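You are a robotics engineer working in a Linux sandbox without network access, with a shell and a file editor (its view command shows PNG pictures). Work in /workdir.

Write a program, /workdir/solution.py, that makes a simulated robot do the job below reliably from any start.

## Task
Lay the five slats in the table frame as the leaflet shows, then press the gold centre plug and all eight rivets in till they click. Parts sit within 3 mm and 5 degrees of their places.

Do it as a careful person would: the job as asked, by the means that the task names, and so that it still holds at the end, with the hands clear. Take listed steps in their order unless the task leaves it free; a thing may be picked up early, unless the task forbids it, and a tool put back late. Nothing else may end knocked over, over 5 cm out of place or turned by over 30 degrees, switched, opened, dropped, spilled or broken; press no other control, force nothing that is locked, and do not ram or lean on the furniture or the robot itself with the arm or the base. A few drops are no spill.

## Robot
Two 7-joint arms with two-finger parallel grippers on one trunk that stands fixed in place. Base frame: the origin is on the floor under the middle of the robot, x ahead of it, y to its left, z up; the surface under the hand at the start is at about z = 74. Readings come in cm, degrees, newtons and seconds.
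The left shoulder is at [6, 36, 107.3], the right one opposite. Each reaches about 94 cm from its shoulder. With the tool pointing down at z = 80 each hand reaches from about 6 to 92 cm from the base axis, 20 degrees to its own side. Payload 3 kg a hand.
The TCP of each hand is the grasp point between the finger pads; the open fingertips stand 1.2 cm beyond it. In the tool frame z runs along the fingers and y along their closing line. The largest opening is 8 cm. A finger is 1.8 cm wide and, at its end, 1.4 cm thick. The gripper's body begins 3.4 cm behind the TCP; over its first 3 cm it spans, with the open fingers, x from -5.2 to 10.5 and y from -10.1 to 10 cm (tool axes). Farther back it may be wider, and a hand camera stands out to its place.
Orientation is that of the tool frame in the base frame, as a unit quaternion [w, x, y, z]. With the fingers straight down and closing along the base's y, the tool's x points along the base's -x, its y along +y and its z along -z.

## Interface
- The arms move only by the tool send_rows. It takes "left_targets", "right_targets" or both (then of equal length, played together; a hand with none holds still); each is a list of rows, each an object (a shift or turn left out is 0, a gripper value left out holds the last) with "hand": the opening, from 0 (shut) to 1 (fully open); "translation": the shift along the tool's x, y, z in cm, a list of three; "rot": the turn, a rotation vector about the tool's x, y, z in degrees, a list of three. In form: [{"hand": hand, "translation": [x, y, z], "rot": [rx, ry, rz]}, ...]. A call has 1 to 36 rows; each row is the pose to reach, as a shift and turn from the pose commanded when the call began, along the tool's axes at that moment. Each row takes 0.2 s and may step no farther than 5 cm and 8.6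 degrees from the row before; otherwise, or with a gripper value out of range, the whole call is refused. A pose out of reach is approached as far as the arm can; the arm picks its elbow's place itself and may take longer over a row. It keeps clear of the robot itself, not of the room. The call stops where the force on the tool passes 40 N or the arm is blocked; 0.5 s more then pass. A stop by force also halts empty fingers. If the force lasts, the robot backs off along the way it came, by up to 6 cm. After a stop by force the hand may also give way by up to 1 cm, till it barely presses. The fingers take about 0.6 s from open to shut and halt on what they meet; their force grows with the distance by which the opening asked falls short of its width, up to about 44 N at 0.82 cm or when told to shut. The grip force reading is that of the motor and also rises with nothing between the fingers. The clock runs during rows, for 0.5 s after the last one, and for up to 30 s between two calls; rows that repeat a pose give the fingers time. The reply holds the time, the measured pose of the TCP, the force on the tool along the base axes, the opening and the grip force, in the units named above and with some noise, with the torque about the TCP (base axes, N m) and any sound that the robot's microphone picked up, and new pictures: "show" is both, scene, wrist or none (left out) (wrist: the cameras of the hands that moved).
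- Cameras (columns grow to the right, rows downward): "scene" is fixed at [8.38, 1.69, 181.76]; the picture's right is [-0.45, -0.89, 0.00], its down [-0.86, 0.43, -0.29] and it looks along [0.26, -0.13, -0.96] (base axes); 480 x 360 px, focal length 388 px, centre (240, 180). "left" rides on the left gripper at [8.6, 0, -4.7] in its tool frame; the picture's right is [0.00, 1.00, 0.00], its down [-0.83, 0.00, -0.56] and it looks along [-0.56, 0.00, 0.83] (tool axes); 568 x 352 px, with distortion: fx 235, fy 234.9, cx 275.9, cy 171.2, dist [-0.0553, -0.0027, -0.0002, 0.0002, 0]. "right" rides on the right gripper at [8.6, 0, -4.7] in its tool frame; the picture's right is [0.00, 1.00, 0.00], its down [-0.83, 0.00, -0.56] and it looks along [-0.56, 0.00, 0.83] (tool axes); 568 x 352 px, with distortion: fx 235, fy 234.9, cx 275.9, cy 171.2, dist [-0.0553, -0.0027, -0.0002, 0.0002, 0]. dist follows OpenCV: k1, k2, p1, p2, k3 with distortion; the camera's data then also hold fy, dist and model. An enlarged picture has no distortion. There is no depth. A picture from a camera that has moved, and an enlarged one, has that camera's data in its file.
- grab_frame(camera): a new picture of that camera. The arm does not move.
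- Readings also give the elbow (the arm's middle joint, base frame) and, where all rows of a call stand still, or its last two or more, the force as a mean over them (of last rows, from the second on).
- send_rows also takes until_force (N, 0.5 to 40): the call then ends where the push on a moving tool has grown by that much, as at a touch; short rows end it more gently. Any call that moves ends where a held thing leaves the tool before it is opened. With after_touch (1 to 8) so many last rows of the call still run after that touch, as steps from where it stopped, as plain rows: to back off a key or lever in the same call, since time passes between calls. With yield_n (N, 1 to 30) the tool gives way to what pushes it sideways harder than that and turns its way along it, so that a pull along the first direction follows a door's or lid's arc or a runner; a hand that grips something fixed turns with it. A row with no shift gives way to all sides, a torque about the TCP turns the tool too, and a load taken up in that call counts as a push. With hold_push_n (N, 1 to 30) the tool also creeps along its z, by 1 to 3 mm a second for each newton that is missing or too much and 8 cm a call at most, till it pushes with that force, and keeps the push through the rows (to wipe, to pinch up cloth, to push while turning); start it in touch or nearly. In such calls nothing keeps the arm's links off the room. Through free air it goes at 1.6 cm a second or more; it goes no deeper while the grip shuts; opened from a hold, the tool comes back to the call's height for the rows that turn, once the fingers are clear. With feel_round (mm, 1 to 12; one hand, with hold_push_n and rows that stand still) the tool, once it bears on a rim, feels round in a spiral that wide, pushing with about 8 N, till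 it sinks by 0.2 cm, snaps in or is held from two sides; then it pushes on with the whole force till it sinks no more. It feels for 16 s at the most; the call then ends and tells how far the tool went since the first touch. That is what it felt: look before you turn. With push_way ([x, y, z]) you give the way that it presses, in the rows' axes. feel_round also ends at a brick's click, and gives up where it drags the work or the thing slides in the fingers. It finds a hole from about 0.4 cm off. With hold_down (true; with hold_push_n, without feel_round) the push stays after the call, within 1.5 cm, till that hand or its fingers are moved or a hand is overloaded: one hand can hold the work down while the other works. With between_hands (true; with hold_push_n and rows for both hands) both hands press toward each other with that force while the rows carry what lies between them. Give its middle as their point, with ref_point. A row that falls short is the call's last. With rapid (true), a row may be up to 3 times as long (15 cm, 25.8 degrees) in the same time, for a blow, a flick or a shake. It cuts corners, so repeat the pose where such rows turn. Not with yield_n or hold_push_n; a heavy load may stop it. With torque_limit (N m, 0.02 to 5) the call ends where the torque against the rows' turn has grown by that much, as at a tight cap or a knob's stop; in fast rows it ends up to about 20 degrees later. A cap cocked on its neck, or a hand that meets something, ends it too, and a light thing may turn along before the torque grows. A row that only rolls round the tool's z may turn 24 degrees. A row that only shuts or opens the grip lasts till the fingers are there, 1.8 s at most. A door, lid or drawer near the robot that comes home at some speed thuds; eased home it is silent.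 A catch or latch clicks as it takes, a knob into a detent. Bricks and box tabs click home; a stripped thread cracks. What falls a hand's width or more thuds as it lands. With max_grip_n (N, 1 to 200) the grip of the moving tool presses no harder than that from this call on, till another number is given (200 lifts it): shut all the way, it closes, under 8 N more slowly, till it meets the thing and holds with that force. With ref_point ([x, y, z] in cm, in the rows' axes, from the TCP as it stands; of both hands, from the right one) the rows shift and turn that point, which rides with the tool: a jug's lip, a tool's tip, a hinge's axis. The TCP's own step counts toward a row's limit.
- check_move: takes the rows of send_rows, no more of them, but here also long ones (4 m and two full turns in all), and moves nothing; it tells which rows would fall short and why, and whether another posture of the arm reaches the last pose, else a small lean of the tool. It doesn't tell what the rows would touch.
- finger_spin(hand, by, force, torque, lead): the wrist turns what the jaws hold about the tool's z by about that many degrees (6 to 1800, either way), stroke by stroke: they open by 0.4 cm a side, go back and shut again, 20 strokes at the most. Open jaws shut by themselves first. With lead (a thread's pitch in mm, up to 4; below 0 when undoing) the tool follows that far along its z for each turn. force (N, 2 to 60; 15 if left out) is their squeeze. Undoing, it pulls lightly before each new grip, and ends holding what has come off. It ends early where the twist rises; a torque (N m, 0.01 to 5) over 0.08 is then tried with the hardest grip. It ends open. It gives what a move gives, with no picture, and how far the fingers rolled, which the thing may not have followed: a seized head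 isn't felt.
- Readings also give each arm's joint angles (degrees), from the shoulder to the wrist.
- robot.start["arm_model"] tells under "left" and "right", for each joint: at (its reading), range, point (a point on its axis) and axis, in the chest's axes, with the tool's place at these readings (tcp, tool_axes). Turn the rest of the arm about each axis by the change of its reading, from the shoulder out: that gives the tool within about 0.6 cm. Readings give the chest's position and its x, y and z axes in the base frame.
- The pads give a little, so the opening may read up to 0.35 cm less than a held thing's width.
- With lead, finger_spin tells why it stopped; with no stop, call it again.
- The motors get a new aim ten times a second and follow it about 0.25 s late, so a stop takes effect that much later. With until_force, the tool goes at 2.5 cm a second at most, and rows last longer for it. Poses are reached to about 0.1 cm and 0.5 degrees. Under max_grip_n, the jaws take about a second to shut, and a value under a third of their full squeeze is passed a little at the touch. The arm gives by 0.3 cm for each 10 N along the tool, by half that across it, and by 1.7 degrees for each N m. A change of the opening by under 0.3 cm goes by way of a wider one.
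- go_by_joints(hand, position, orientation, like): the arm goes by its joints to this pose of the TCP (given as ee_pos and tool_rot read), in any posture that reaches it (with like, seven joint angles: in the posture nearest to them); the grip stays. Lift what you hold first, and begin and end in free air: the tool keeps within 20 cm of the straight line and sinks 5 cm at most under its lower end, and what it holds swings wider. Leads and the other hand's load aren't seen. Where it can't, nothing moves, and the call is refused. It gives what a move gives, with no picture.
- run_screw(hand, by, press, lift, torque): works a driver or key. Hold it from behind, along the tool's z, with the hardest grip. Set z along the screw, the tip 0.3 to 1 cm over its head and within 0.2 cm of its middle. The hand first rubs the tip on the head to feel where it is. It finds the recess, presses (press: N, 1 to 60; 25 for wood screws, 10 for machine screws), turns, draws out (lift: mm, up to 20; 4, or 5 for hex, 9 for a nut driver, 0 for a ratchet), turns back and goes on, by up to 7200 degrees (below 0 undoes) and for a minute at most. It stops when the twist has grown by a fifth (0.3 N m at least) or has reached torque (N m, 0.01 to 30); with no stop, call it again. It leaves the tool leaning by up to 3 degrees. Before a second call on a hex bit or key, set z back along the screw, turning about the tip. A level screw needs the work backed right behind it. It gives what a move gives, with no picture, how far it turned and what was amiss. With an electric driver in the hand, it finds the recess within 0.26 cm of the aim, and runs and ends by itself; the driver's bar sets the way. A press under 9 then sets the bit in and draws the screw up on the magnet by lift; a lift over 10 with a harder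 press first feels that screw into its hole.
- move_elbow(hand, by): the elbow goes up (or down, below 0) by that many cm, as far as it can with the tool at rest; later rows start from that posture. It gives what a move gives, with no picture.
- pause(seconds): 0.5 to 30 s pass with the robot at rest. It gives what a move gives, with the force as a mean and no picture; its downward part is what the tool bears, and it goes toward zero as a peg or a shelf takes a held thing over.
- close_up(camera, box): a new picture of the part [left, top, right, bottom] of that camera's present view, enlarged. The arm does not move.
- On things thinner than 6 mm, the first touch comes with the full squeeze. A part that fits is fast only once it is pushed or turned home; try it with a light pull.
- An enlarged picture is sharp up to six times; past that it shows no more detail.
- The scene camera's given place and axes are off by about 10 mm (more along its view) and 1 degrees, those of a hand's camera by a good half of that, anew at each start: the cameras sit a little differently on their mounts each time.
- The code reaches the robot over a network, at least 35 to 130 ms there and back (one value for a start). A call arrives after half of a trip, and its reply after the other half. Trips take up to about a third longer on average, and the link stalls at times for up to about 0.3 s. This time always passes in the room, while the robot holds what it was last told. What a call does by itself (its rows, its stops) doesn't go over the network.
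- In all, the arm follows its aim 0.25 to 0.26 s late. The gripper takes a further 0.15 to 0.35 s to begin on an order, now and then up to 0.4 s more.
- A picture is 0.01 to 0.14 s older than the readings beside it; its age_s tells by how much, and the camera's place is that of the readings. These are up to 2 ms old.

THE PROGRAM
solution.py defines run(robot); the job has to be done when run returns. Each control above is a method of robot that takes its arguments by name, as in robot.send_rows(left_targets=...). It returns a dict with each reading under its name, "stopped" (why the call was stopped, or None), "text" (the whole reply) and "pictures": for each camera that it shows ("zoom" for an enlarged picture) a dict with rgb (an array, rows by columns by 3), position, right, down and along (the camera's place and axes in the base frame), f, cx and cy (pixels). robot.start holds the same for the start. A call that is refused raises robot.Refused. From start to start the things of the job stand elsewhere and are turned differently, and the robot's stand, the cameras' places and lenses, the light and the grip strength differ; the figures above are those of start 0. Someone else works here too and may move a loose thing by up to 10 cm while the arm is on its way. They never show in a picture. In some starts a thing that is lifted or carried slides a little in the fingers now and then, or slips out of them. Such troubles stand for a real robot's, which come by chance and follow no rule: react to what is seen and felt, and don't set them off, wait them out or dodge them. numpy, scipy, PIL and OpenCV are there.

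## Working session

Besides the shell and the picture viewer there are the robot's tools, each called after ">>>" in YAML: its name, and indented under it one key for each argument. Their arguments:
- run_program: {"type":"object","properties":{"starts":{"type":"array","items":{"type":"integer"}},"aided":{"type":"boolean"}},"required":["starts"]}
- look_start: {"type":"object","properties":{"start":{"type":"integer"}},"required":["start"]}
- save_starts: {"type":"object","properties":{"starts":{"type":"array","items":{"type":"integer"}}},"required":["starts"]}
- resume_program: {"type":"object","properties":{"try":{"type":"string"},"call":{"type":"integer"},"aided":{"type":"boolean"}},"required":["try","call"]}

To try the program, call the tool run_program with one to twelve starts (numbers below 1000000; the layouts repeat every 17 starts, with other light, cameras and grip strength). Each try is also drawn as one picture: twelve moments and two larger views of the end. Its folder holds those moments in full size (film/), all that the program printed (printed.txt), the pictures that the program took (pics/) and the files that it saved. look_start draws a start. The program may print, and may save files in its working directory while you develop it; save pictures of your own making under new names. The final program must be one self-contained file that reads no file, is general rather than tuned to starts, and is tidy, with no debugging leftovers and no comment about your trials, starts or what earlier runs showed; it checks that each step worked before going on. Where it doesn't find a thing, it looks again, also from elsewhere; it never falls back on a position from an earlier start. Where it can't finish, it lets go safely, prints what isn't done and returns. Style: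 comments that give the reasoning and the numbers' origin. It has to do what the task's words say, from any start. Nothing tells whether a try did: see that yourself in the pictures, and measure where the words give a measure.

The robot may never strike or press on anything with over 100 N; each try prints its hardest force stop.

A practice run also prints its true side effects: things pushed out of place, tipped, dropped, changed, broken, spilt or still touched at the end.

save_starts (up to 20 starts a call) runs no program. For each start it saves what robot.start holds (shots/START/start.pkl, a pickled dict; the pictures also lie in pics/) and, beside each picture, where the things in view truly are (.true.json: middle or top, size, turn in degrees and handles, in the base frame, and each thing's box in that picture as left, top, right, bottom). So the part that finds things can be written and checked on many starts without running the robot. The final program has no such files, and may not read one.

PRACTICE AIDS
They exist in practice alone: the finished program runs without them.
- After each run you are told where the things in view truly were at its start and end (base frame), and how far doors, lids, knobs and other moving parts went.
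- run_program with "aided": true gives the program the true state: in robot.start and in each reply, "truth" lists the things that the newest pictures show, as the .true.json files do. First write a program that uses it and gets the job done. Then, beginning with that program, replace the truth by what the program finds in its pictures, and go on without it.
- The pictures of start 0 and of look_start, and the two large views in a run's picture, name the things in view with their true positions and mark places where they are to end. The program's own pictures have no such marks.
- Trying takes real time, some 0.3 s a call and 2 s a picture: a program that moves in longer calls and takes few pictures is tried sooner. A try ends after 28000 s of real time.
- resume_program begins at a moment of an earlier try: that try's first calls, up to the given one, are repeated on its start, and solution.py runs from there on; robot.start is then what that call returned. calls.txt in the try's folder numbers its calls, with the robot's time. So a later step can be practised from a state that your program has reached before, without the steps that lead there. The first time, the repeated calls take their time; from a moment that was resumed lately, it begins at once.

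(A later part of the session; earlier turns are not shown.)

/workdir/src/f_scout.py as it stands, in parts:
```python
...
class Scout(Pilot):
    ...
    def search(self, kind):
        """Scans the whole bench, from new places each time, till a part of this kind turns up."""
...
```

View /workdir/my/a.png

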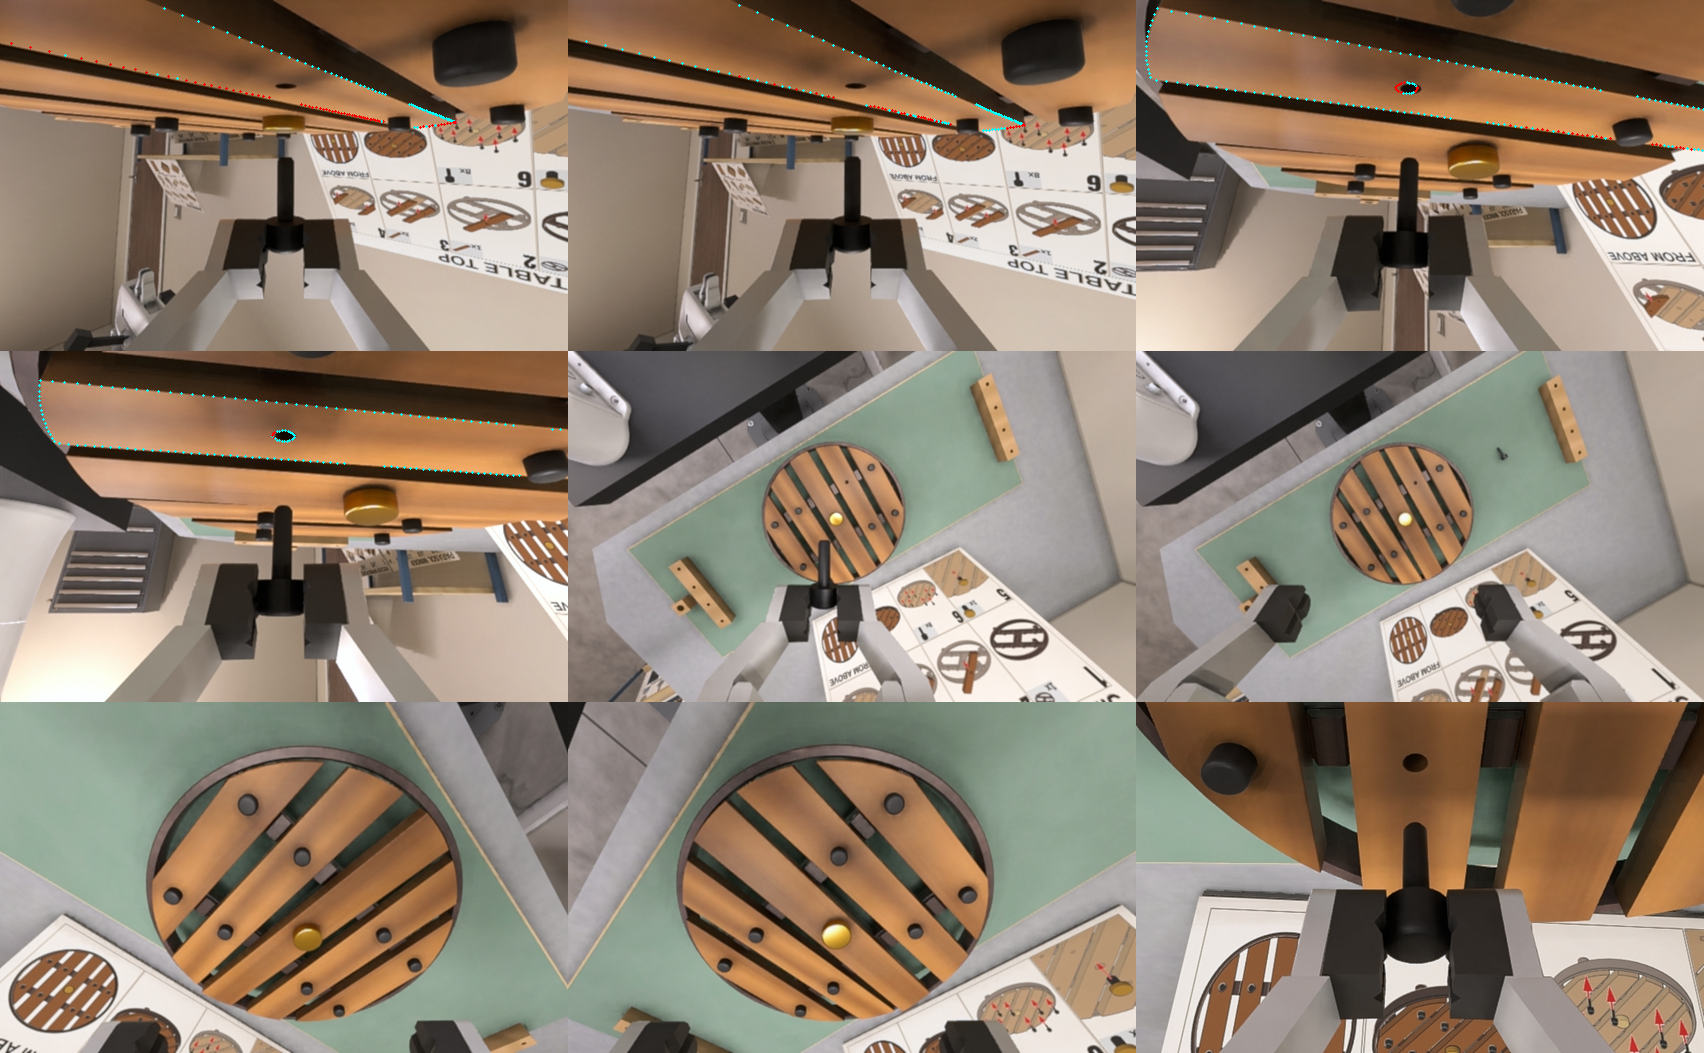

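```bash
cd /workdir && python3 - <<'E'
import re,glob,numpy as np
rows=[]
for f in sorted(glob.glob('runs/01[56]_*/log.txt')):
    prev={}
    for l in open(f):
        m=re.search(r'\. t(\d+) (go_by_joints)?.* ([lr]) \d+ \[(.*?)\] y(\S+) l(\d+).* q \[(.*?)\]',l)
        if not m: continue
        q=np.array(m[7].split(),float); p=np.array(m[4].split(),float)
        if m[2] and m[3] in prev: rows.append((np.abs(q-prev[m[3]]).max(),f[5:-8],m[1],p[2],prev[m[3]],q))
        prev[m[3]]=q
        if abs(q[4])>85 and not m[2]: print('q5',f[5:-8],m[1],p,m[5],m[6],q)
d=np.array([r[0] for r in rows]); print(len(d),np.percentile(d,[50,90,99]))
for r in sorted(rows,key=lambda r:-r[0])[:14]: print(*r)
E
```

```text
q5 015_start0 487 [45.62 -8.1  82.17] 0 24 [ 28.  18.   2. 140. -86.  12. 113.]
q5 015_start0 490 [45.56 -7.99 81.43] 0 24 [ 28.  19.   2. 139. -88.  12. 115.]
q5 015_start0 492 [45.55 -8.   81.43] 0 24 [ 28.  19.   2. 139. -90.  12. 117.]
q5 015_start13 837 [ 50.71 -13.92  85.99] 47 35 [  35.   14.   -4.  138.  118.   11. -131.]
q5 015_start13 838 [ 50.68 -13.8   83.79] 48 36 [  36.   17.   -5.  136.  124.   14. -138.]
q5 015_start13 839 [ 50.65 -13.93  83.74] 48 36 [  36.   17.   -6.  137.  124.   14. -139.]
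q5 015_start13 843 [ 50.73 -14.    82.48] 48 36 [  36.   19.   -6.  136.  127.   15. -141.]
q5 015_start13 844 [ 50.82 -14.06  82.36] 48 36 [  36.   19.   -6.  136.  127.   15. -141.]
q5 015_start13 846 [ 50.76 -14.05  81.47] 48 36 [  36.   21.   -7.  135.  128.   16. -143.]
q5 015_start13 848 [ 50.76 -14.15  81.48] 48 36 [  36.   20.   -7.  135.  128.   16. -143.]
q5 015_start13 850 [ 50.81 -14.12  84.  ] 48 36 [  36.   17.   -6.  137.  123.   14. -138.]
q5 015_start9 990 [ 56.57 -10.28  80.96] 216 49 [ -52.   72.   64.  129. -152.   32.  -97.]
q5 015_start9 991 [ 56.48 -10.28  78.56] 216 49 [ -51.   75.   62.  127. -155.   32.  -97.]
q5 015_start9 993 [ 56.61 -10.38  78.64] 216 49 [ -51.   75.   62.  127. -155.   32.  -97.]
q5 015_start9 994 [ 56.77 -10.37  78.46] 216 49 [ -51.   75.   62.  127. -155.   32.  -97.]
q5 015_start9 996 [ 56.74 -10.41  76.85] 216 49 [ -50.   77.   61.  126. -157.   32.  -96.]
q5 015_start9 998 [ 56.74 -10.41  76.86] 216 49 [ -50.   77.   61.  126. -157.   32.  -96.]
q5 015_start9 1000 [ 56.8  -10.41  79.5 ] 216 49 [ -52.   74.   63.  128. -154.   32.  -97.]
q5 015_start9 1002 [ 56.74 -10.72  86.65] 216 49 [ -55.   65.   70.  132. -143.   30.  -99.]
q5 015_start9 1007 [55.34  6.51 86.52] 58 34 [ -26.   82.   81.  118. -121.   72.   42.]
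q5 015_start9 1010 [54.96 12.54 85.79] 2 30 [ -12.   82.   81.  105. -115.   80.   95.]
q5 015_start9 1011 [55.05 12.46 83.63] 2 31 [ -12.   83.   79.  105. -118.   79.   96.]
q5 015_start9 1015 [55.06 12.53 82.24] 2 31 [ -12.   84.   78.  104. -119.   78.   97.]
q5 015_start9 1015 [55.09 12.52 82.11] 2 31 [ -11.   84.   78.  104. -119.   78.   97.]
q5 015_start9 1018 [55.15 12.56 81.54] 2 31 [ -11.   84.   77.  104. -119.   78.   97.]
q5 015_start9 1019 [55.19 12.57 81.57] 2 31 [ -11.   84.   77.  104. -120.   77.   97.]
q5 015_start9 1021 [55.15 12.57 83.88] 2 31 [ -12.   83.   79.  105. -118.   79.   96.]
q5 015_start9 1022 [55.19 12.52 86.19] 2 31 [ -12.   81.   81.  106. -116.   80.   95.]
q5 016_start8 1732 [45.44  9.87 86.46] -43 50 [  18.    9.   14.  145.  164.   24. -174.]
q5 016_start8 1736 [40.26  3.03 85.64] -43 50 [ 120.   30.  -67.  146.  164.   28. -136.]
q5 016_start8 1737 [40.29  3.04 86.44] -43 50 [ 122.   29.  -69.  146.  163.   27. -137.]
q5 016_start8 1761 [40.2   2.98 85.63] -43 49 [-42. -61. 107. 150. 151.  40. -95.]
q5 016_start8 1763 [40.2   3.02 86.49] -43 49 [-42. -60. 105. 150. 150.  40. -95.]
q5 016_start8 1834 [40.58  3.23 85.55] -72 30 [  43.   11.    6.  143.  100.   11. -121.]
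q5 016_start8 1835 [40.58  3.25 86.51] -72 30 [  43.   10.    6.  144.   96.   11. -118.]
q5 016_start8 1850 [40.55  3.21 85.48] -73 31 [  52.   11.   -4.  143.  100.   15. -121.]
q5 016_start8 1851 [40.55  3.25 86.48] -73 31 [  52.    9.   -4.  144.   97.   14. -118.]
q5 016_start8 1916 [40.52  3.31 85.51] -72 35 [  43.   11.    4.  142.  114.   15. -135.]
q5 016_start8 1918 [40.53  3.35 86.42] -72 35 [  43.   10.    4.  143.  111.   14. -132.]
q5 016_start8 1932 [40.48  3.3  85.47] -72 34 [  69.   12.  -22.  143.  111.   18. -130.]
q5 016_start8 1933 [40.47  3.35 86.45] -72 34 [  69.   10.  -21.  144.  108.   17. -128.]
q5 016_start8 2000 [40.62  3.18 85.51] -81 30 [  42.   11.    4.  144.   89.   16. -120.]
q5 016_start8 2015 [40.76  3.31 85.49] -82 30 [  47.   11.   -2.  144.   89.   18. -121.]
q5 016_start8 2016 [40.75  3.28 83.28] -82 31 [  47.   15.   -1.  142.   96.   18. -128.]
q5 016_start8 2017 [40.69  3.22 83.3 ] -82 31 [  47.   15.   -1.  142.   96.   18. -128.]
q5 016_start8 2020 [40.66  3.27 81.99] -82 31 [  47.   17.   -1.  141.  100.   18. -132.]
q5 016_start8 2021 [40.7   3.25 81.9 ] -82 31 [  47.   17.   -1.  141.  100.   18. -132.]
q5 016_start8 2023 [40.68  3.25 81.65] -82 31 [  47.   18.   -1.  140.  100.   18. -133.]
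q5 016_start8 2025 [40.68  3.25 81.65] -82 31 [  47.   18.   -1.  140.  100.   18. -133.]
q5 016_start8 2026 [40.7   3.3  84.11] -82 31 [  47.   13.   -1.  142.   94.   18. -126.]
q5 016_start8 2027 [40.66  3.36 86.48] -82 31 [  47.    9.   -1.  145.   88.   18. -119.]
965 [10.   18.6  29.36]
181.0 015_start13 604 86.39 [-96. -20. 121. 152.  -9.  -1.  53.] [ 81.  18. -60. 151. -28.   0.  69.]
173.0 016_start8 1770 86.54 [-42. -60. 105. 150. 150.  40. -95.] [ 120.   26.  -68.  146.  163.   25. -138.]
82.0 016_start8 1746 109.05 [102.  41. -77.  88.  34. 107.  -7.] [41. 17.  5. 90.  2. 97. 17.]
77.0 015_start1 1710 102.51 [115.   7. -79. 139.  20.   5. -10.] [ 38.   1.  -7. 139. -14.   4.  16.]
75.0 015_start9 1025 86.45 [ -12.   81.   81.  106. -116.   80.   95.] [ 40.  34.   6. 106. -59.  27.  93.]
60.0 015_start6 642 86.48 [ 99.  48. -59. 125.  55.  20.  13.] [ 76.  29. -40. 129.  -5.  11.  55.]
60.0 016_start8 1778 86.45 [ 80.  35. -60. 124.  40.  77.  -4.] [ 22.  18.   0. 126.  14.  65.  16.]
45.0 015_start13 835 86.42 [-13.  15.  37. 141.  64.  11. -75.] [ 31.  13.  -8. 140.  76.  20. -81.]
31.0 016_start8 1857 86.46 [ 43.  18. -26. 129.  29.  68. -17.] [ 12.  16.   4. 129.  20.  65. -11.]
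30.0 015_start5 485 87.01 [-45.  67.  36.  58. -12.  46. -88.] [ -32.   62.   12.   57.   18.   47. -100.]
29.0 016_start8 1936 86.5 [  69.   10.  -21.  144.  108.   17. -128.] [  40.   10.    8.  143.  108.   13. -130.]
28.0 015_start0 98 89.27 [ 14.  -3.  24. 156. -47.  15.  82.] [ 41.  -2.  -4. 156. -51.  16.  86.]
28.0 016_start8 2041 86.51 [ 72.  12. -27. 141.  12.  30.  35.] [ 44.  10.   0. 141.   0.  28.  44.]
27.0 015_start0 505 86.51 [ 11.  12.  24. 140. -10.  30.  42.] [ 38.  11.  -3. 140.   1.  29.  34.]
```

```bash
cd /workdir && ls && wc -l src/*.py && cat mk.sh && cat src/a_core.py
```

```text
__pycache__
dev_collect.py
dv.py
e1.py
e2.py
e3.py
ed.py
fi.py
geo1.py
geo2.py
geo3.py
lg.sh
lib0.py
mk.sh
mont.py
my
off.py
pics
runs
shots
solution.py
src
src_013
src_015
start0
t1.py
t10.py
t11.py
t12.py
t13.py
t14.py
t15.py
t16.py
t17.py
t18.py
t19.py
t2.py
t20.py
t21.py
t22.py
t23.py
t24.py
t25.py
t26.py
t27.py
t3.py
t4.py
t5.py
t6.py
t7.py
t8.py
t9.py
vw.py
x1.py
x2.py
  302 src/a_core.py
  289 src/b_vision.py
  133 src/c_things.py
  223 src/d_find.py
  195 src/e_plan.py
  270 src/f_scout.py
  483 src/g_job.py
   75 src/z_dev.py
 1970 total
#!/bin/bash
cd /workdir; cat src/[a-g]_*.py > solution.py; [ "$1" = final ] || cat src/z_dev.py $@ >> solution.py; python3 -m py_compile solution.py
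"""Builds the side table top: five slats, the centre plug and eight rivets.

Both hand cameras are first calibrated on the frame's holes. Every part is then
found by fitting its known shape to pictures from two places, is measured again
in the fingers before it is set down, and is checked where it ends.
Lengths are in cm, angles in degrees, forces in N; poses are in the base frame.
"""
import copy
import functools
import itertools
import math

import cv2
import numpy as np
from scipy import ndimage
from scipy.spatial import ConvexHull
from scipy.spatial.transform import Rotation

# ---------------------------------------------------------------- geometry

EX, EY, UP = np.eye(3)
DOWN = np.diag([-1.0, 1.0, -1.0])  # fingers down, camera on the robot's side


def unit(v):
    v = np.asarray(v, float)
    return v / np.maximum(np.linalg.norm(v, axis=-1, keepdims=True), 1e-9)


def turn(vector):
    """Rotation matrix of a rotation vector in degrees."""
    return cv2.Rodrigues(np.radians(np.asarray(vector, float)))[0]


def turn_vector(matrix):
    return Rotation.from_matrix(matrix).as_rotvec(degrees=True)


def angle_between(a, b):
    return math.degrees(math.acos(np.clip(unit(a) @ unit(b), -1, 1)))


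def swing(a, b):
    """Rotation vector of the shortest turn that takes direction a to b."""
    return unit(np.cross(a, b)) * angle_between(a, b)


def wrap(angle):
    return (angle + 180) % 360 - 180


def heading(v):
    return math.degrees(math.atan2(v[1], v[0]))


class Pose:
    """A place p and axes R; a * b is the pose b given in a's axes."""

    def __init__(self, p=(0, 0, 0), R=np.eye(3)):
        self.p, self.R = np.array(p, float), np.array(R, float)

    def __mul__(self, other):
        return Pose(self.p + self.R @ other.p, self.R @ other.R)

    def inverse(self):
        return Pose(-self.R.T @ self.p, self.R.T)

    def to_base(self, points):
        return np.asarray(points, float) @ self.R.T + self.p

    def to_local(self, points):
        return (np.asarray(points, float) - self.p) @ self.R

    def shifted(self, by):
        return Pose(self.p + by, self.R)

    def raised(self, by):
        return self.shifted(by * UP)

    def backed(self, by):
        """A tool pose drawn back along its fingers."""
        return self.shifted(-by * self.R[:, 2])

    def nudged(self, step):
        """Shifted by step[:3] and turned by step[3:6], both in its own axes."""
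        return self * Pose(step[:3], turn(step[3:6]))


def tool_axes(yaw, tilt=0.0):
    """Fingers down, turned by yaw; a positive tilt raises the camera's side."""
    return turn(yaw * UP) @ turn(tilt * EY) @ DOWN


def camera_axes(picture):
    axes = np.column_stack([picture[k] for k in ("right", "down", "along")])
    return Rotation.from_matrix(axes).as_matrix()


class Trouble(Exception):
    """A step did not work; the caller looks again and retries."""


class Lost(Trouble):
    """A part is nowhere on the bench, so trying again is of no use."""


def must(stopped):
    if stopped:
        raise Trouble(stopped)


# ---------------------------------------------------------------- the arms

FINGER_TIP = 1.2  # the fingertips stand this far beyond the TCP
FULL_OPENING = 8.0

# Link lengths from robot.start["arm_model"]: shoulder to elbow, elbow to wrist,
# the wrist's offset from the tool's axis, and from there down to the TCP.
UPPER_ARM, FOREARM, WRIST_OFFSET, HAND_LENGTH = 32.66, 39.28, 8.8, 20.7
FOREARM_KINK = 12.1  # between the line from elbow to wrist and the forearm's roll axis
# Shoulder to wrist. Folded closer (elbow joint past 169) the arm throws its
# elbow sideways, where the wall is; the upper limit is an all but straight arm.
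WRIST_RANGE = (24.2, 70.9)
# An upper arm that leans back farther than this can put the elbow into the wall.
UPPER_ARM_SLOPE = 97.0
LAST_JOINT_MIDDLE, LAST_JOINT_SWING = -45.0, 154.0  # -209 to 119, less 10 each way


class Robot:
    """The robot's controls, its newest readings and the sounds it has heard."""

    def __init__(self, controls):
        self.controls = controls
        self.readings = controls.start
        self.sounds = []
        self.left, self.right = Arm(self, "left"), Arm(self, "right")
        self.arms = (self.left, self.right)

    def call(self, name, **arguments):
        """Returns why the call was stopped or refused, or None."""
        try:
            self.readings = getattr(self.controls, name)(**arguments)
        except self.controls.Refused as refusal:
            return f"refused: {refusal}"
        for line in self.readings["text"].splitlines():
            if line.startswith("heard:"):
                self.sounds += line[6:].replace(",", " ").split()
        return self.readings["stopped"]


class Arm:
    def __init__(self, robot, side):
        self.robot, self.side = robot, side
        self.sign = 1 if side == "left" else -1
        start = robot.readings
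        chest = Pose(start["chest position"], np.array(start["chest axes"]).T)
        self.shoulder = chest.to_base(start["arm_model"][side]["point"][0])
        picture = start["pictures"][side]
        self.given_mount = self.pose.inverse() * Pose(picture["position"], camera_axes(picture))
        self.mount = self.given_mount  # the camera in the tool frame, till it is calibrated
        self.white_balance = np.ones(3, np.float32)
        self.aim = self.pose  # the commanded pose, from which rows count
        self.held = None  # the part in the fingers; its pose is in the tool frame
        self.taken = None  # the same part, as it lay before
        self.lens = {k: float(picture[k]) for k in ("f", "cx", "cy")}
        self.distortion = float(picture.get("dist", [0.0])[0])
        self.picture_size = np.array(picture["rgb"].shape[1::-1], float)

    def reading(self, name):
        return np.array(self.robot.readings[f"{self.side}_{name}"], float)

    @property
    def pose(self):
        w, x, y, z = self.reading("tool_rot")
        return Pose(self.reading("ee_pos"), Rotation.from_quat([x, y, z, w]).as_matrix())

    @property
    def gap(self):
        return float(self.reading("finger_gap"))

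    @property
    def empty(self):
        """For shut fingers; the thinnest thing, a rivet's stem, reads 0.45 cm."""
        return self.gap < 0.25

    def holds(self, kind):
        """Whether the fingers are as far apart as on such a part; the pads give 0.1 cm."""
        return abs(self.gap - (kind.width - 0.1)) < 0.3

    def yaw_and_lean(self, pose):
        """Splits the tool's axes into a yaw and a lean away from the vertical.

        The yaw is counted within the last joint's range, so that going
        straight from one yaw to another never runs into that joint's stop.
        """
        lean = swing(-UP, pose.R[:, 2])
        yaw = heading(-(turn(-lean) @ pose.R)[:, 0])
        middle = heading(pose.p - self.shoulder) + self.sign * LAST_JOINT_MIDDLE
        return middle + wrap(yaw - middle), lean

    def reaches(self, pose):
        """Whether the pose is in easy reach with the elbow upright."""
        along = pose.R[:, 2]
        hand = pose.p - HAND_LENGTH * along - self.shoulder
        forearm = unit(hand * [1, 1, 0])
        for _ in range(5):  # the wrist's offset lies in the plane of forearm and tool
            offset = unit(forearm - (forearm @ along) * along)
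            wrist = hand - WRIST_OFFSET * offset
            span = np.linalg.norm(wrist)
            cosine = (span**2 + FOREARM**2 - UPPER_ARM**2) / (2 * span * FOREARM)
            slope = math.asin(wrist[2] / span) - math.acos(np.clip(cosine, -1, 1))
            slope -= math.radians(FOREARM_KINK)
            forearm = math.cos(slope) * unit(wrist * [1, 1, 0]) + math.sin(slope) * UP
        last_joint = self.sign * heading([-pose.R[:, 0] @ offset, -pose.R[:, 1] @ offset])
        cosine = (span**2 + UPPER_ARM**2 - FOREARM**2) / (2 * span * UPPER_ARM)
        upper_arm = math.degrees(math.asin(wrist[2] / span) + math.acos(np.clip(cosine, -1, 1)))
        return (WRIST_RANGE[0] < span < WRIST_RANGE[1] and upper_arm < UPPER_ARM_SLOPE
                and angle_between(forearm, along) > 12  # a straight wrist flips over
                and abs(wrap(last_joint - LAST_JOINT_MIDDLE)) < LAST_JOINT_SWING)

    def line(self, start, end, step=3.5, turn_step=7.5):
        """Poses from start to end, one a row, easing in and out on long ways."""
        (yaw0, lean0), (yaw1, lean1) = self.yaw_and_lean(start), self.yaw_and_lean(end)
        sweep = math.hypot(yaw1 - yaw0, np.linalg.norm(lean1 - lean0))
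        count = max(1, math.ceil(max(np.linalg.norm(end.p - start.p) / step, sweep / turn_step)))
        shares = np.ones(count) if count < 3 else np.r_[0.5, np.ones(count - 1), 0.5]
        return [Pose(start.p + s * (end.p - start.p),
                     turn(lean0 + s * (lean1 - lean0)) @ tool_axes(yaw0 + s * (yaw1 - yaw0)))
                for s in np.cumsum(shares) / shares.sum()]

    def play(self, poses, opening=None, **options):
        """Runs through the poses, one a row; returns why it stopped early, or None."""
        while poses:
            back, rows = self.aim.inverse(), []
            for pose in poses[:36]:
                step = back * pose
                rotation = turn_vector(step.R)
                if np.linalg.norm(rotation) > 160:  # rotation vectors wrap round at 180
                    break
                rows.append({"translation": step.p.tolist(), "rot": rotation.tolist()})
                if opening is not None:
                    rows[-1]["hand"] = float(np.clip(opening / FULL_OPENING, 0, 1))
            stopped = self.robot.call("send_rows", **{f"{self.side}_targets": rows}, **options)
            if stopped:
                self.aim = self.pose
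                return stopped
            self.aim, poses = poses[len(rows) - 1], poses[len(rows):]
        return None

    def way(self, stations, step=3.5):
        """Poses in straight lines from the present aim through the stations."""
        return [pose for leg in zip([self.aim, *stations], stations) for pose in self.line(*leg, step)]

    def move(self, *stations, step=3.5, rest=1, **options):
        """Moves through the stations, then rests some rows."""
        return self.play(self.way(stations, step) + [stations[-1]] * rest, **options)

    def settle_at(self, pose, within=0.1):
        """Comes to a pose in free air.

        Each move ends some 0.5 mm off at random, so a miss is mostly just tried
        again; a third of it is put down to the aim itself having drifted.
        """
        for _ in range(4):
            must(self.move(pose.raised(0.2), pose))
            miss = self.pose.p - pose.p
            self.aim = self.aim.shifted(miss / 3)
            if np.linalg.norm(miss) < within:
                break

    def fingers(self, opening, rows=3, **options):
        return self.play([self.aim] * rows, opening, **options)

    def straighten(self):
        """Brings the elbow back upright; sideways moves swing it out, where the wall is."""
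        joints = self.reading("joint angles")
        if abs(joints[2]) > 6:
            # The nearest posture is a compromise with the other joints and goes 0.7 of the way.
            roll = joints[2] / 0.7
            joints[:3] += [roll * math.cos(math.radians(joints[1])), 0, -roll]
            x, y, z, w = Rotation.from_matrix(self.aim.R).as_quat()
            if self.robot.call("go_by_joints", hand=self.side, position=self.aim.p.tolist(),
                               orientation=[w, x, y, z], like=joints.tolist()):
                self.aim = self.pose

    def aimed_at(self, target, axes, distance):
        """The tool's pose with these axes that has the target on the camera's axis."""
        return Pose(target - axes @ (self.mount.p + distance * self.mount.R[:, 2]), axes)

    def picture(self, points):
        """A picture enlarged to the part of the view that holds these points."""
        seen = (self.pose * self.mount).to_local(points)
        seen = seen[:, :2] / np.maximum(seen[:, 2:], 1.0)
        seen *= 1 + self.distortion * np.minimum((seen**2).sum(1, keepdims=True), 2.0)
        pixels = seen * self.lens["f"] + [self.lens["cx"], self.lens["cy"]]
        size = self.picture_size
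        low, high = np.clip(pixels.min(0), 0, size), np.clip(pixels.max(0), 0, size)
        half = size / 2 * max(((high - low) / size).max(), 1 / 6)  # sharp up to six times
        middle = np.clip((low + high) / 2, half, size - half)
        box = np.clip(np.r_[middle - half, middle + half], 0, np.r_[size, size])
        reply = self.robot.controls.close_up(camera=self.side, box=box.tolist())
        return View(self, reply["pictures"]["zoom"])
```

```bash
cd /workdir && cat src/b_vision.py src/c_things.py
```

```text
# ---------------------------------------------------------------- pictures

def box(low, high):
    """The eight corners of a box."""
    return np.array(np.meshgrid(*zip(low, high)), float).reshape(3, -1).T


def surface(low, high, spacing):
    """Points over the faces of a box."""
    steps = [np.linspace(a, b, math.ceil((b - a) / spacing) + 1) for a, b in zip(low, high)]
    grid = np.array(np.meshgrid(*steps)).reshape(3, -1).T
    return grid[(np.isclose(grid, low) | np.isclose(grid, high)).any(1)]


def around(point, reach):
    return box(point - np.multiply(reach, 1.0), point + np.multiply(reach, 1.0))


def circle(radius, z, middle=(0, 0), count=36):
    a = np.linspace(0, 2 * np.pi, count, endpoint=False)
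    return np.c_[middle[0] + radius * np.cos(a), middle[1] + radius * np.sin(a), np.full(count, z)]


class Solid:
    """A convex obstacle, grown by a margin."""

    def __init__(self, corners, margin=0.0):
        self.planes = np.unique(ConvexHull(corners).equations.round(4), axis=0)
        self.low, self.high = corners.min(0) - margin, corners.max(0) + margin
        self.planes[:, 3] -= margin

    def over_faces(self, points):
        """How far the points lie outside the plane of each face."""
        return points @ self.planes[:, :3].T + self.planes[:, 3]

    def near(self, points, distance):
        return ((points > self.low - distance) & (points < self.high + distance)).all(-1)


def clearance(points, solids, enough=1.0):
    """The least distance from the points to the solids, as far as it is under enough."""
    least, low, high = enough, points.min(0), points.max(0)
    for solid in solids:
        if (low - solid.high).max() < least and (solid.low - high).max() < least:
            near = points[solid.near(points, enough)]
            if len(near):
                least = min(least, solid.over_faces(near).max(1).min())
    return least


def screened(eye, points, solids):
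    """Which of the points the solids hide from an eye."""
    hidden = np.zeros(points.shape[:-1], bool)
    for solid in solids:
        near = solid.near(points, 8) & (np.minimum(points[..., 2], eye[2]) < solid.high[2])
        start, end = solid.over_faces(eye), solid.over_faces(points[near])
        crossing = start / (start - end + 1e-9)  # as a share of the line of sight
        enters = np.where(start > 0, np.where(end < 0, crossing, np.inf), 0).max(1)
        leaves = np.where((start <= 0) & (end > 0), crossing, 1).min(1)
        hidden[near] |= enters < leaves
    return hidden


def finger_solids(gap):
    """Both fingers in the tool frame: each a straight tip and a link slanting out."""
    tip = box([-0.9, gap / 2, -FINGER_TIP], [0.9, gap / 2 + 1.4, FINGER_TIP])
    link = np.r_[box([-1.0, gap / 2 + 0.9, -1.4], [1.0, gap / 2 + 1.8, -0.7]),
                 box([-1.2, gap / 2 + 1.2, -6.0], [1.2, gap / 2 + 5.5, -3.4])]
    return [solid * [1, side, 1] for solid in (tip, link) for side in (1, -1)]


# Colour mixes that are high on one material and low on what lies round it.
DARK = (-1 / 3, -1 / 3, -1 / 3)
PALE = (1 / 3, 1 / 3, 1 / 3)
WOOD = (1.0, 0.0, -1.0)
BROWN = (1.0, -1.0, 0.0)
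GOLD = (0.0, 1.0, -2.0)


class View:
    """One undistorted picture of a hand camera and the pose it was taken from."""

    def __init__(self, arm, picture):
        # The picture's axes come with one digit more than the tool's reading.
        self.arm, self.tool = arm, Pose(arm.pose.p, camera_axes(picture) @ arm.given_mount.R.T)
        self.f = float(picture["f"])
        self.centre = np.array([picture["cx"], picture["cy"]]) - 0.5  # pixels' middles
        self.rgb = picture["rgb"] * arm.white_balance
        self.blurs = {}
        self.screens = []  # solids that hide what lies behind them
        self.free = np.ones(self.rgb.shape[:2], np.uint8)
        for solid in finger_solids(arm.gap):
            self.hide(self.tool.to_base(solid))

    @property
    def camera(self):
        return self.tool * self.arm.mount

    def blurred(self, blur):
        if blur not in self.blurs:
            self.blurs[blur] = cv2.GaussianBlur(self.rgb, (0, 0), blur)
        return self.blurs[blur]

    def project(self, points, camera=None):
        seen = (camera or self.camera).to_local(points)
        return self.centre + self.f * seen[..., :2] / np.maximum(seen[..., 2:], 0.5)

    def scale(self, point):
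        """Pixels to the cm at this point."""
        return self.f / np.maximum(self.camera.to_local(point)[..., 2], 0.5)

    def hide(self, points):
        """Marks what a convex thing covers as telling nothing."""
        hull = cv2.convexHull(self.project(points).astype(np.int32))
        cv2.fillConvexPoly(self.free, hull, 0)
        cv2.polylines(self.free, [hull], True, 0, 5)

    def without(self, pieces):
        """A copy of the view in which these convex pieces are hidden."""
        view = copy.copy(self)
        view.free = self.free.copy()
        for corners in pieces:
            view.hide(corners)
        return view

    def behind(self, screens):
        view = copy.copy(self)
        view.screens = screens
        return view

    def sees(self, pixels):
        return sample(self.free, pixels) > 0

    def shows(self, points):
        return self.sees(self.project(points)) & ~screened(self.camera.p, points, self.screens)


def sample(image, pixels):
    """Image values at a list or a grid of pixels; zero outside the image."""
    grid = pixels.astype(np.float32).reshape(len(pixels), -1, 2)
    return cv2.remap(image, grid, None, cv2.INTER_LINEAR).reshape(pixels.shape[:-1] + image.shape[2:])


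def ground_grid(low, high, z, cell):
    """Points of a level plane: rows along x, columns along y."""
    x, y = np.meshgrid(np.arange(low[0], high[0], cell), np.arange(low[1], high[1], cell),
                       indexing="ij")
    return np.dstack([x, y, np.full(x.shape, z)])


# ---------------------------------------------------------------- fitting shapes to edges

class Shape:
    """A convex piece of a thing, with the colour mix that is higher inside it.

    Solid pieces merge into one silhouette; the others are marks such as holes.
    """

    def __init__(self, mix, corners, solid=True, spacing=0.15):
        self.mix, self.corners, self.solid, self.spacing = mix, corners, solid, spacing


def outline(view, pose, shapes):
    """Points on the shapes' outlines as this view shows them.

    Returns the points in the thing's own axes, the outward direction of each
    in the picture, and the number of the shape that it belongs to.
    """
    hulls, found = [], []
    for shape in shapes:
        pixels = view.project(pose.to_base(shape.corners)).astype(np.float32)
        order = cv2.convexHull(pixels, returnPoints=False)[:, 0]
        hulls.append(pixels[order])
        loop = np.r_[order, order[0]]
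        way = np.r_[0, np.cumsum(np.linalg.norm(np.diff(shape.corners[loop], axis=0), axis=1))]
        count = max(12, int(way[-1] / shape.spacing))
        at = (np.arange(count) + 0.5) * way[-1] / count
        points = np.column_stack([np.interp(at, way, c) for c in shape.corners[loop].T])
        along = unit(np.diff(pixels[loop], axis=0))[np.searchsorted(way, at) - 1]
        found.append((points, along[:, ::-1] * [1, -1]))
    cover = np.zeros(view.free.shape, np.uint8)
    for shape, hull in zip(shapes, hulls):
        if shape.solid:
            cv2.fillConvexPoly(cover, np.round(hull * 16).astype(np.int32), 1, shift=4)
    result = []
    for number, (points, outward) in enumerate(found):
        pixels = view.project(pose.to_base(points))
        keep = view.sees(pixels + 2 * outward) & view.sees(pixels - 2 * outward)
        keep &= view.shows(pose.to_base(points))
        if shapes[number].solid:
            keep &= sample(cover, pixels + 2.5 * outward) == 0
        result.append((points[keep], outward[keep], np.full(keep.sum(), number)))
    return [np.concatenate(column) for column in zip(*result)]


class Edges:
    """For each outline point, the edge that the picture has within reach of it."""

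    def __init__(self, view, pose, shapes, reach):
        self.view = view
        self.points, self.outward, self.shape = outline(view, pose, shapes)
        self.pixels = view.project(pose.to_base(self.points))
        self.scale = view.scale(pose.to_base(self.points))
        self.found = np.zeros(len(self.points), bool)
        if not len(self.points):
            return
        span = max(reach * float(np.median(self.scale)), 2.0)
        blur = 0.7 * 1.5 ** max(0, round(math.log(span / 6, 1.5)))  # an eighth of the span
        stride = blur / 2
        steps = np.arange(-math.ceil(span / stride) - 1, math.ceil(span / stride) + 2) * stride
        lines = self.pixels[:, None] + steps[:, None] * self.outward[:, None]
        colours = sample(view.blurred(blur), lines)
        mixes = np.array([shape.mix for shape in shapes])[self.shape]
        fall = -np.gradient(np.einsum("nsc,nc->ns", colours, mixes), stride, axis=1)
        fall *= ndimage.minimum_filter1d(view.sees(lines), 3, axis=1)
        peak = (fall[:, 1:-1] > fall[:, :-2]) & (fall[:, 1:-1] >= fall[:, 2:])
        nearness = np.exp(-(steps[1:-1] / span) ** 2)
        rows, best = np.arange(len(fall)), (peak * fall[:, 1:-1] * nearness).argmax(1) + 1
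        before, top, after = (fall[rows, best + k] for k in (-1, 0, 1))
        bend = np.minimum(before - 2 * top + after, -1e-6)
        offset = steps[best] + stride * np.clip((before - after) / (2 * bend), -1, 1)
        self.pixels = self.pixels + offset[:, None] * self.outward
        # The step across the edge, as a share of the brightness there; the lens
        # adds about a pixel of blur. Grain alone stays under 0.1.
        contrast = top * 2.5 * math.hypot(blur, 1.0) / (colours[rows, best].mean(1) + 10)
        self.found = peak[rows, best - 1] & (contrast > 0.12)

    def misses(self, pose, camera=None):
        """How far, in cm, each found edge lies from the outline at this pose."""
        pixels = self.view.project(pose.to_base(self.points), camera)
        return (((pixels - self.pixels) * self.outward).sum(1) / self.scale)[self.found]


def solve(misses, leeway, offset, reach):
    """The change of the unknowns that makes the misses small, heedless of strays.

    leeway is how far each unknown may plausibly be from its first guess, and
    offset how far it has gone from there already.
    """
    size = np.asarray(leeway, float)
    first = misses(0 * size)
    slopes = np.column_stack([(misses(row) - first) * 1e3 for row in np.diag(size) * 1e-3])
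    gone = np.divide(offset, size, out=np.zeros(len(size)), where=size > 0)
    step, noise = np.zeros(len(size)), reach
    for _ in range(8):
        left = first + slopes @ step
        # Neighbouring points share their errors, so ten count as one.
        weights = 0.1 / noise**2 / (1 + (left / noise) ** 2) ** 2
        step = -np.linalg.solve(slopes.T * weights @ slopes + np.eye(len(size)),
                                slopes.T * weights @ first + gone)
        noise = max(0.7 * noise, reach / 4)
    return step * size


def reaches(first, last=0.1):
    """Search distances, narrowing from the first guess's error to the fit's own."""
    return np.geomspace(first, last, max(3, int(2 + 2 * math.log2(first / last))))


class Fit:
    """A thing's pose fitted to its edges in some views, and how well they agree."""

    def __init__(self, views, pose, shapes, leeway, reach):
        offset = np.zeros(6)
        for distance in reaches(reach):
            edges = [Edges(view, pose, shapes, distance) for view in views]
            step = solve(lambda x: np.concatenate([e.misses(pose.nudged(x)) for e in edges]),
                         leeway, offset, distance)
            pose, offset = pose.nudged(step), offset + step
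        self.pose = pose
        hits = []
        for e in edges:
            hit = e.found.copy()
            hit[e.found] = np.abs(e.misses(pose)) < np.maximum(0.05, 0.8 / e.scale[e.found])
            hits.append(hit)
        self.hits = np.concatenate(hits)
        self.points = np.concatenate([e.points for e in edges])
        self.shape = np.concatenate([e.shape for e in edges])
        self.edges = edges

    def share(self, which=slice(None)):
        """The share of the outline, or of some of its points, that lies on an edge."""
        return self.hits[which].sum() / max(len(self.hits[which]), 10)

    def evenness(self):
        """The mean share over the shapes in view, so that a small hole counts like a long side."""
        return np.mean([self.share(self.shape == number) for number in np.unique(self.shape)] or [0])


# ---------------------------------------------------------------- the things of the job
# All sizes were measured in calibrated pictures. Heights count from the top of
# the frame's rails; x runs along the slats as they lie in the frame.

BOARD_Z, TABLE_Z = -3.4, -4.5
BOARD_COLOUR = np.array([0.86, 1.0, 0.88])
FRAME_RADIUS, RING_Z = 15.0, 0.5
FRAME_BULK = np.r_[circle(FRAME_RADIUS, BOARD_Z), circle(FRAME_RADIUS, RING_Z)]
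RAIL_X, SEAT_PITCH = 5.2, 5.5
RAILS = [Shape(BROWN, box([x - 1.1, -12.9, 0], [x + 1.1, 12.9, 0]), spacing=0.5)
         for x in (-RAIL_X, RAIL_X)] + [Shape(BROWN, box([-5, -1.6, 0], [5, 1.6, 0]), spacing=0.5)]
RING = Shape(BROWN, circle(FRAME_RADIUS, RING_Z, count=144), False, 0.5)
SPACERS = [box([x - 1.1, y - 0.7, 0], [x + 1.1, y + 0.7, 0.6])
           for x in (-RAIL_X, RAIL_X) for y in SEAT_PITCH * np.array([-1.5, -0.5, 0.5, 1.5])]
RAIL_HOLES = [Shape(DARK, circle(0.77, 0), False, 0.2)] + [
    Shape(DARK, circle(0.353, 0, (x, seat * SEAT_PITCH)), False, 0.2)
    for x in (-RAIL_X, RAIL_X) for seat in (-2, -1, 1, 2)]


def calibrate(arm, views, frame):
    """Fits the camera's place on the hand and the frame's pose together."""
    arm.mount = arm.given_mount
    leeway, offset = [2, 2, 1, 0, 0, 5] + [1] * 6, np.zeros(12)
    for reach in reaches(2.0):
        shapes = RAILS + [RING] + (RAIL_HOLES if reach < 0.5 else [])
        edges = [Edges(view, frame, shapes, reach) for view in views]
        step = solve(lambda x: np.concatenate([
            e.misses(frame.nudged(x[:6]), e.view.tool * arm.mount.nudged(x[6:])) for e in edges
        ]), leeway, offset, reach)
        frame, arm.mount, offset = frame.nudged(step[:6]), arm.mount.nudged(step[6:]), offset + step
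    return frame


class SlatKind:
    """A slat: origin in the middle of its top face, the curved ends toward +y."""
    width, thickness = 4.0, 1.4

    def __init__(self, name, seat):
        self.name, self.seat = name, seat
        y = np.linspace(-2, 2, 9)
        x = np.sqrt(14.1**2 - (y + seat * SEAT_PITCH) ** 2)  # the ends lie on one circle
        self.top = np.c_[np.r_[x, -x[::-1]], np.r_[y, y[::-1]], np.zeros(18)]
        self.corners = np.r_[self.top, self.top - self.thickness * UP]
        self.holes = [(0, 0.81)] if seat == 0 else [(-RAIL_X, 0.39), (RAIL_X, 0.39)]
        self.solids = [self.corners]
        self.skin = surface(self.corners.min(0), self.corners.max(0), 1.4)
        self.shapes = [Shape(WOOD, self.top, spacing=0.3)] + [
            Shape(DARK, circle(radius, 0, (x, 0)), False, 0.1) for x, radius in self.holes]


def rounded_cylinder(radius, flat_end, round_end, rounding):
    way, a = np.sign(round_end - flat_end), np.linspace(0, np.pi / 2, 4)
    return np.concatenate([circle(radius, flat_end)] + [
        circle(radius - rounding * (1 - c), round_end - way * rounding * (1 - s))
        for c, s in zip(np.cos(a), np.sin(a))])


class PinKind:
    """A rivet or the plug: origin in its head, the stem toward -z."""
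    top, underside, tip = 0.5, -0.4, -2.5

    def __init__(self, name, mix, least_quality, head_radius, stem_radius, hole_radius):
        self.name, self.least_quality = name, least_quality
        self.width, self.stem_radius, self.hole_radius = 2 * head_radius, stem_radius, hole_radius
        self.solids = [rounded_cylinder(head_radius, self.underside, self.top, 0.22),
                       rounded_cylinder(stem_radius, 0.0, self.tip, 0.12)]
        self.corners = np.concatenate(self.solids)
        self.skin = self.corners[::4]
        # The tip is a shape of its own, since it alone tells how a held pin has swung.
        neck = self.tip + 0.25
        self.shapes = [Shape(mix, self.solids[0], spacing=0.1),
                       Shape(DARK, np.r_[circle(stem_radius, 0), circle(stem_radius, neck)], spacing=0.1),
                       Shape(DARK, rounded_cylinder(stem_radius, neck, self.tip, 0.12), spacing=0.07)]


LONG, MIDDLING, SHORT = SLATS = [SlatKind(name + " slat", seat) for seat, name
                                 in enumerate(("long", "middling", "short"))]
# Nothing else is gold, but holes and shadows are dark: a rivet has to show more of its outline.
PLUG = PinKind("plug", GOLD, 0.42, 1.39, 0.69, 0.81)
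RIVET = PinKind("rivet", DARK, 0.62, 0.7, 0.29, 0.39)
PINS = [PLUG, RIVET]
KINDS = SLATS + PINS  # in the leaflet's order

# About the board's middle: its three fixed wooden holders, and the room round it.
HOLDERS = [box([-half, y - 1.5, BOARD_Z], [half, y + 1.5, -1.1])
           for half, y in ((9, 40.5), (9, -34.5), (1.5, -40))]
BOARD = box([-17, -43, TABLE_Z], [17, 43, BOARD_Z])
TABLE = box([-22, -70, TABLE_Z - 5], [70, 70, TABLE_Z])
WALL = box([-80, 61, -20], [80, 80, 80])
LEAFLET_AREA = box([24, -30, TABLE_Z], [45, 30, 22])

# The leaflet is a tent card; its origin is the middle of its footprint.
LEAFLET = np.array([[x, y, z] for x, z in ((-9.65, 0), (0, 26.5), (9.65, 0)) for y in (-21, 21)])


class Part:
    def __init__(self, kind, pose, quality=1.0):
        self.kind, self.pose, self.quality = kind, pose, quality
        self.failures = 0
        self.misses = 0  # close looks in a row that did not show it
        self.doubted = False  # the last look before gripping it failed

    @property
    def upright(self):
        return angle_between(self.pose.R[:, 2], UP) < 15

    @property
    def inverted(self):
        return angle_between(self.pose.R[:, 2], UP) > 125

    @property
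    def pieces(self):
        return [self.pose.to_base(corners) for corners in self.kind.solids]


def pieces_of(parts):
    return [piece for part in parts for piece in part.pieces]


class Place:
    """Where a part is to end, in the frame's axes; a pin's place names the slat that it holds."""

    def __init__(self, kind, pose, slat=None):
        self.kind, self.pose, self.slat = kind, pose, slat


SEATS = [Place(SLATS[abs(seat)], Pose([0, seat * SEAT_PITCH, SlatKind.thickness], turn(180 * (seat < 0) * UP)))
         for seat in (0, 1, -1, 2, -2)]
PLACES = SEATS + [Place(PLUG if seat.kind is LONG else RIVET,
                        Pose(seat.pose.to_base([x, 0, -PinKind.underside])), seat)
                  for seat in SEATS for x, _ in seat.kind.holes]
```

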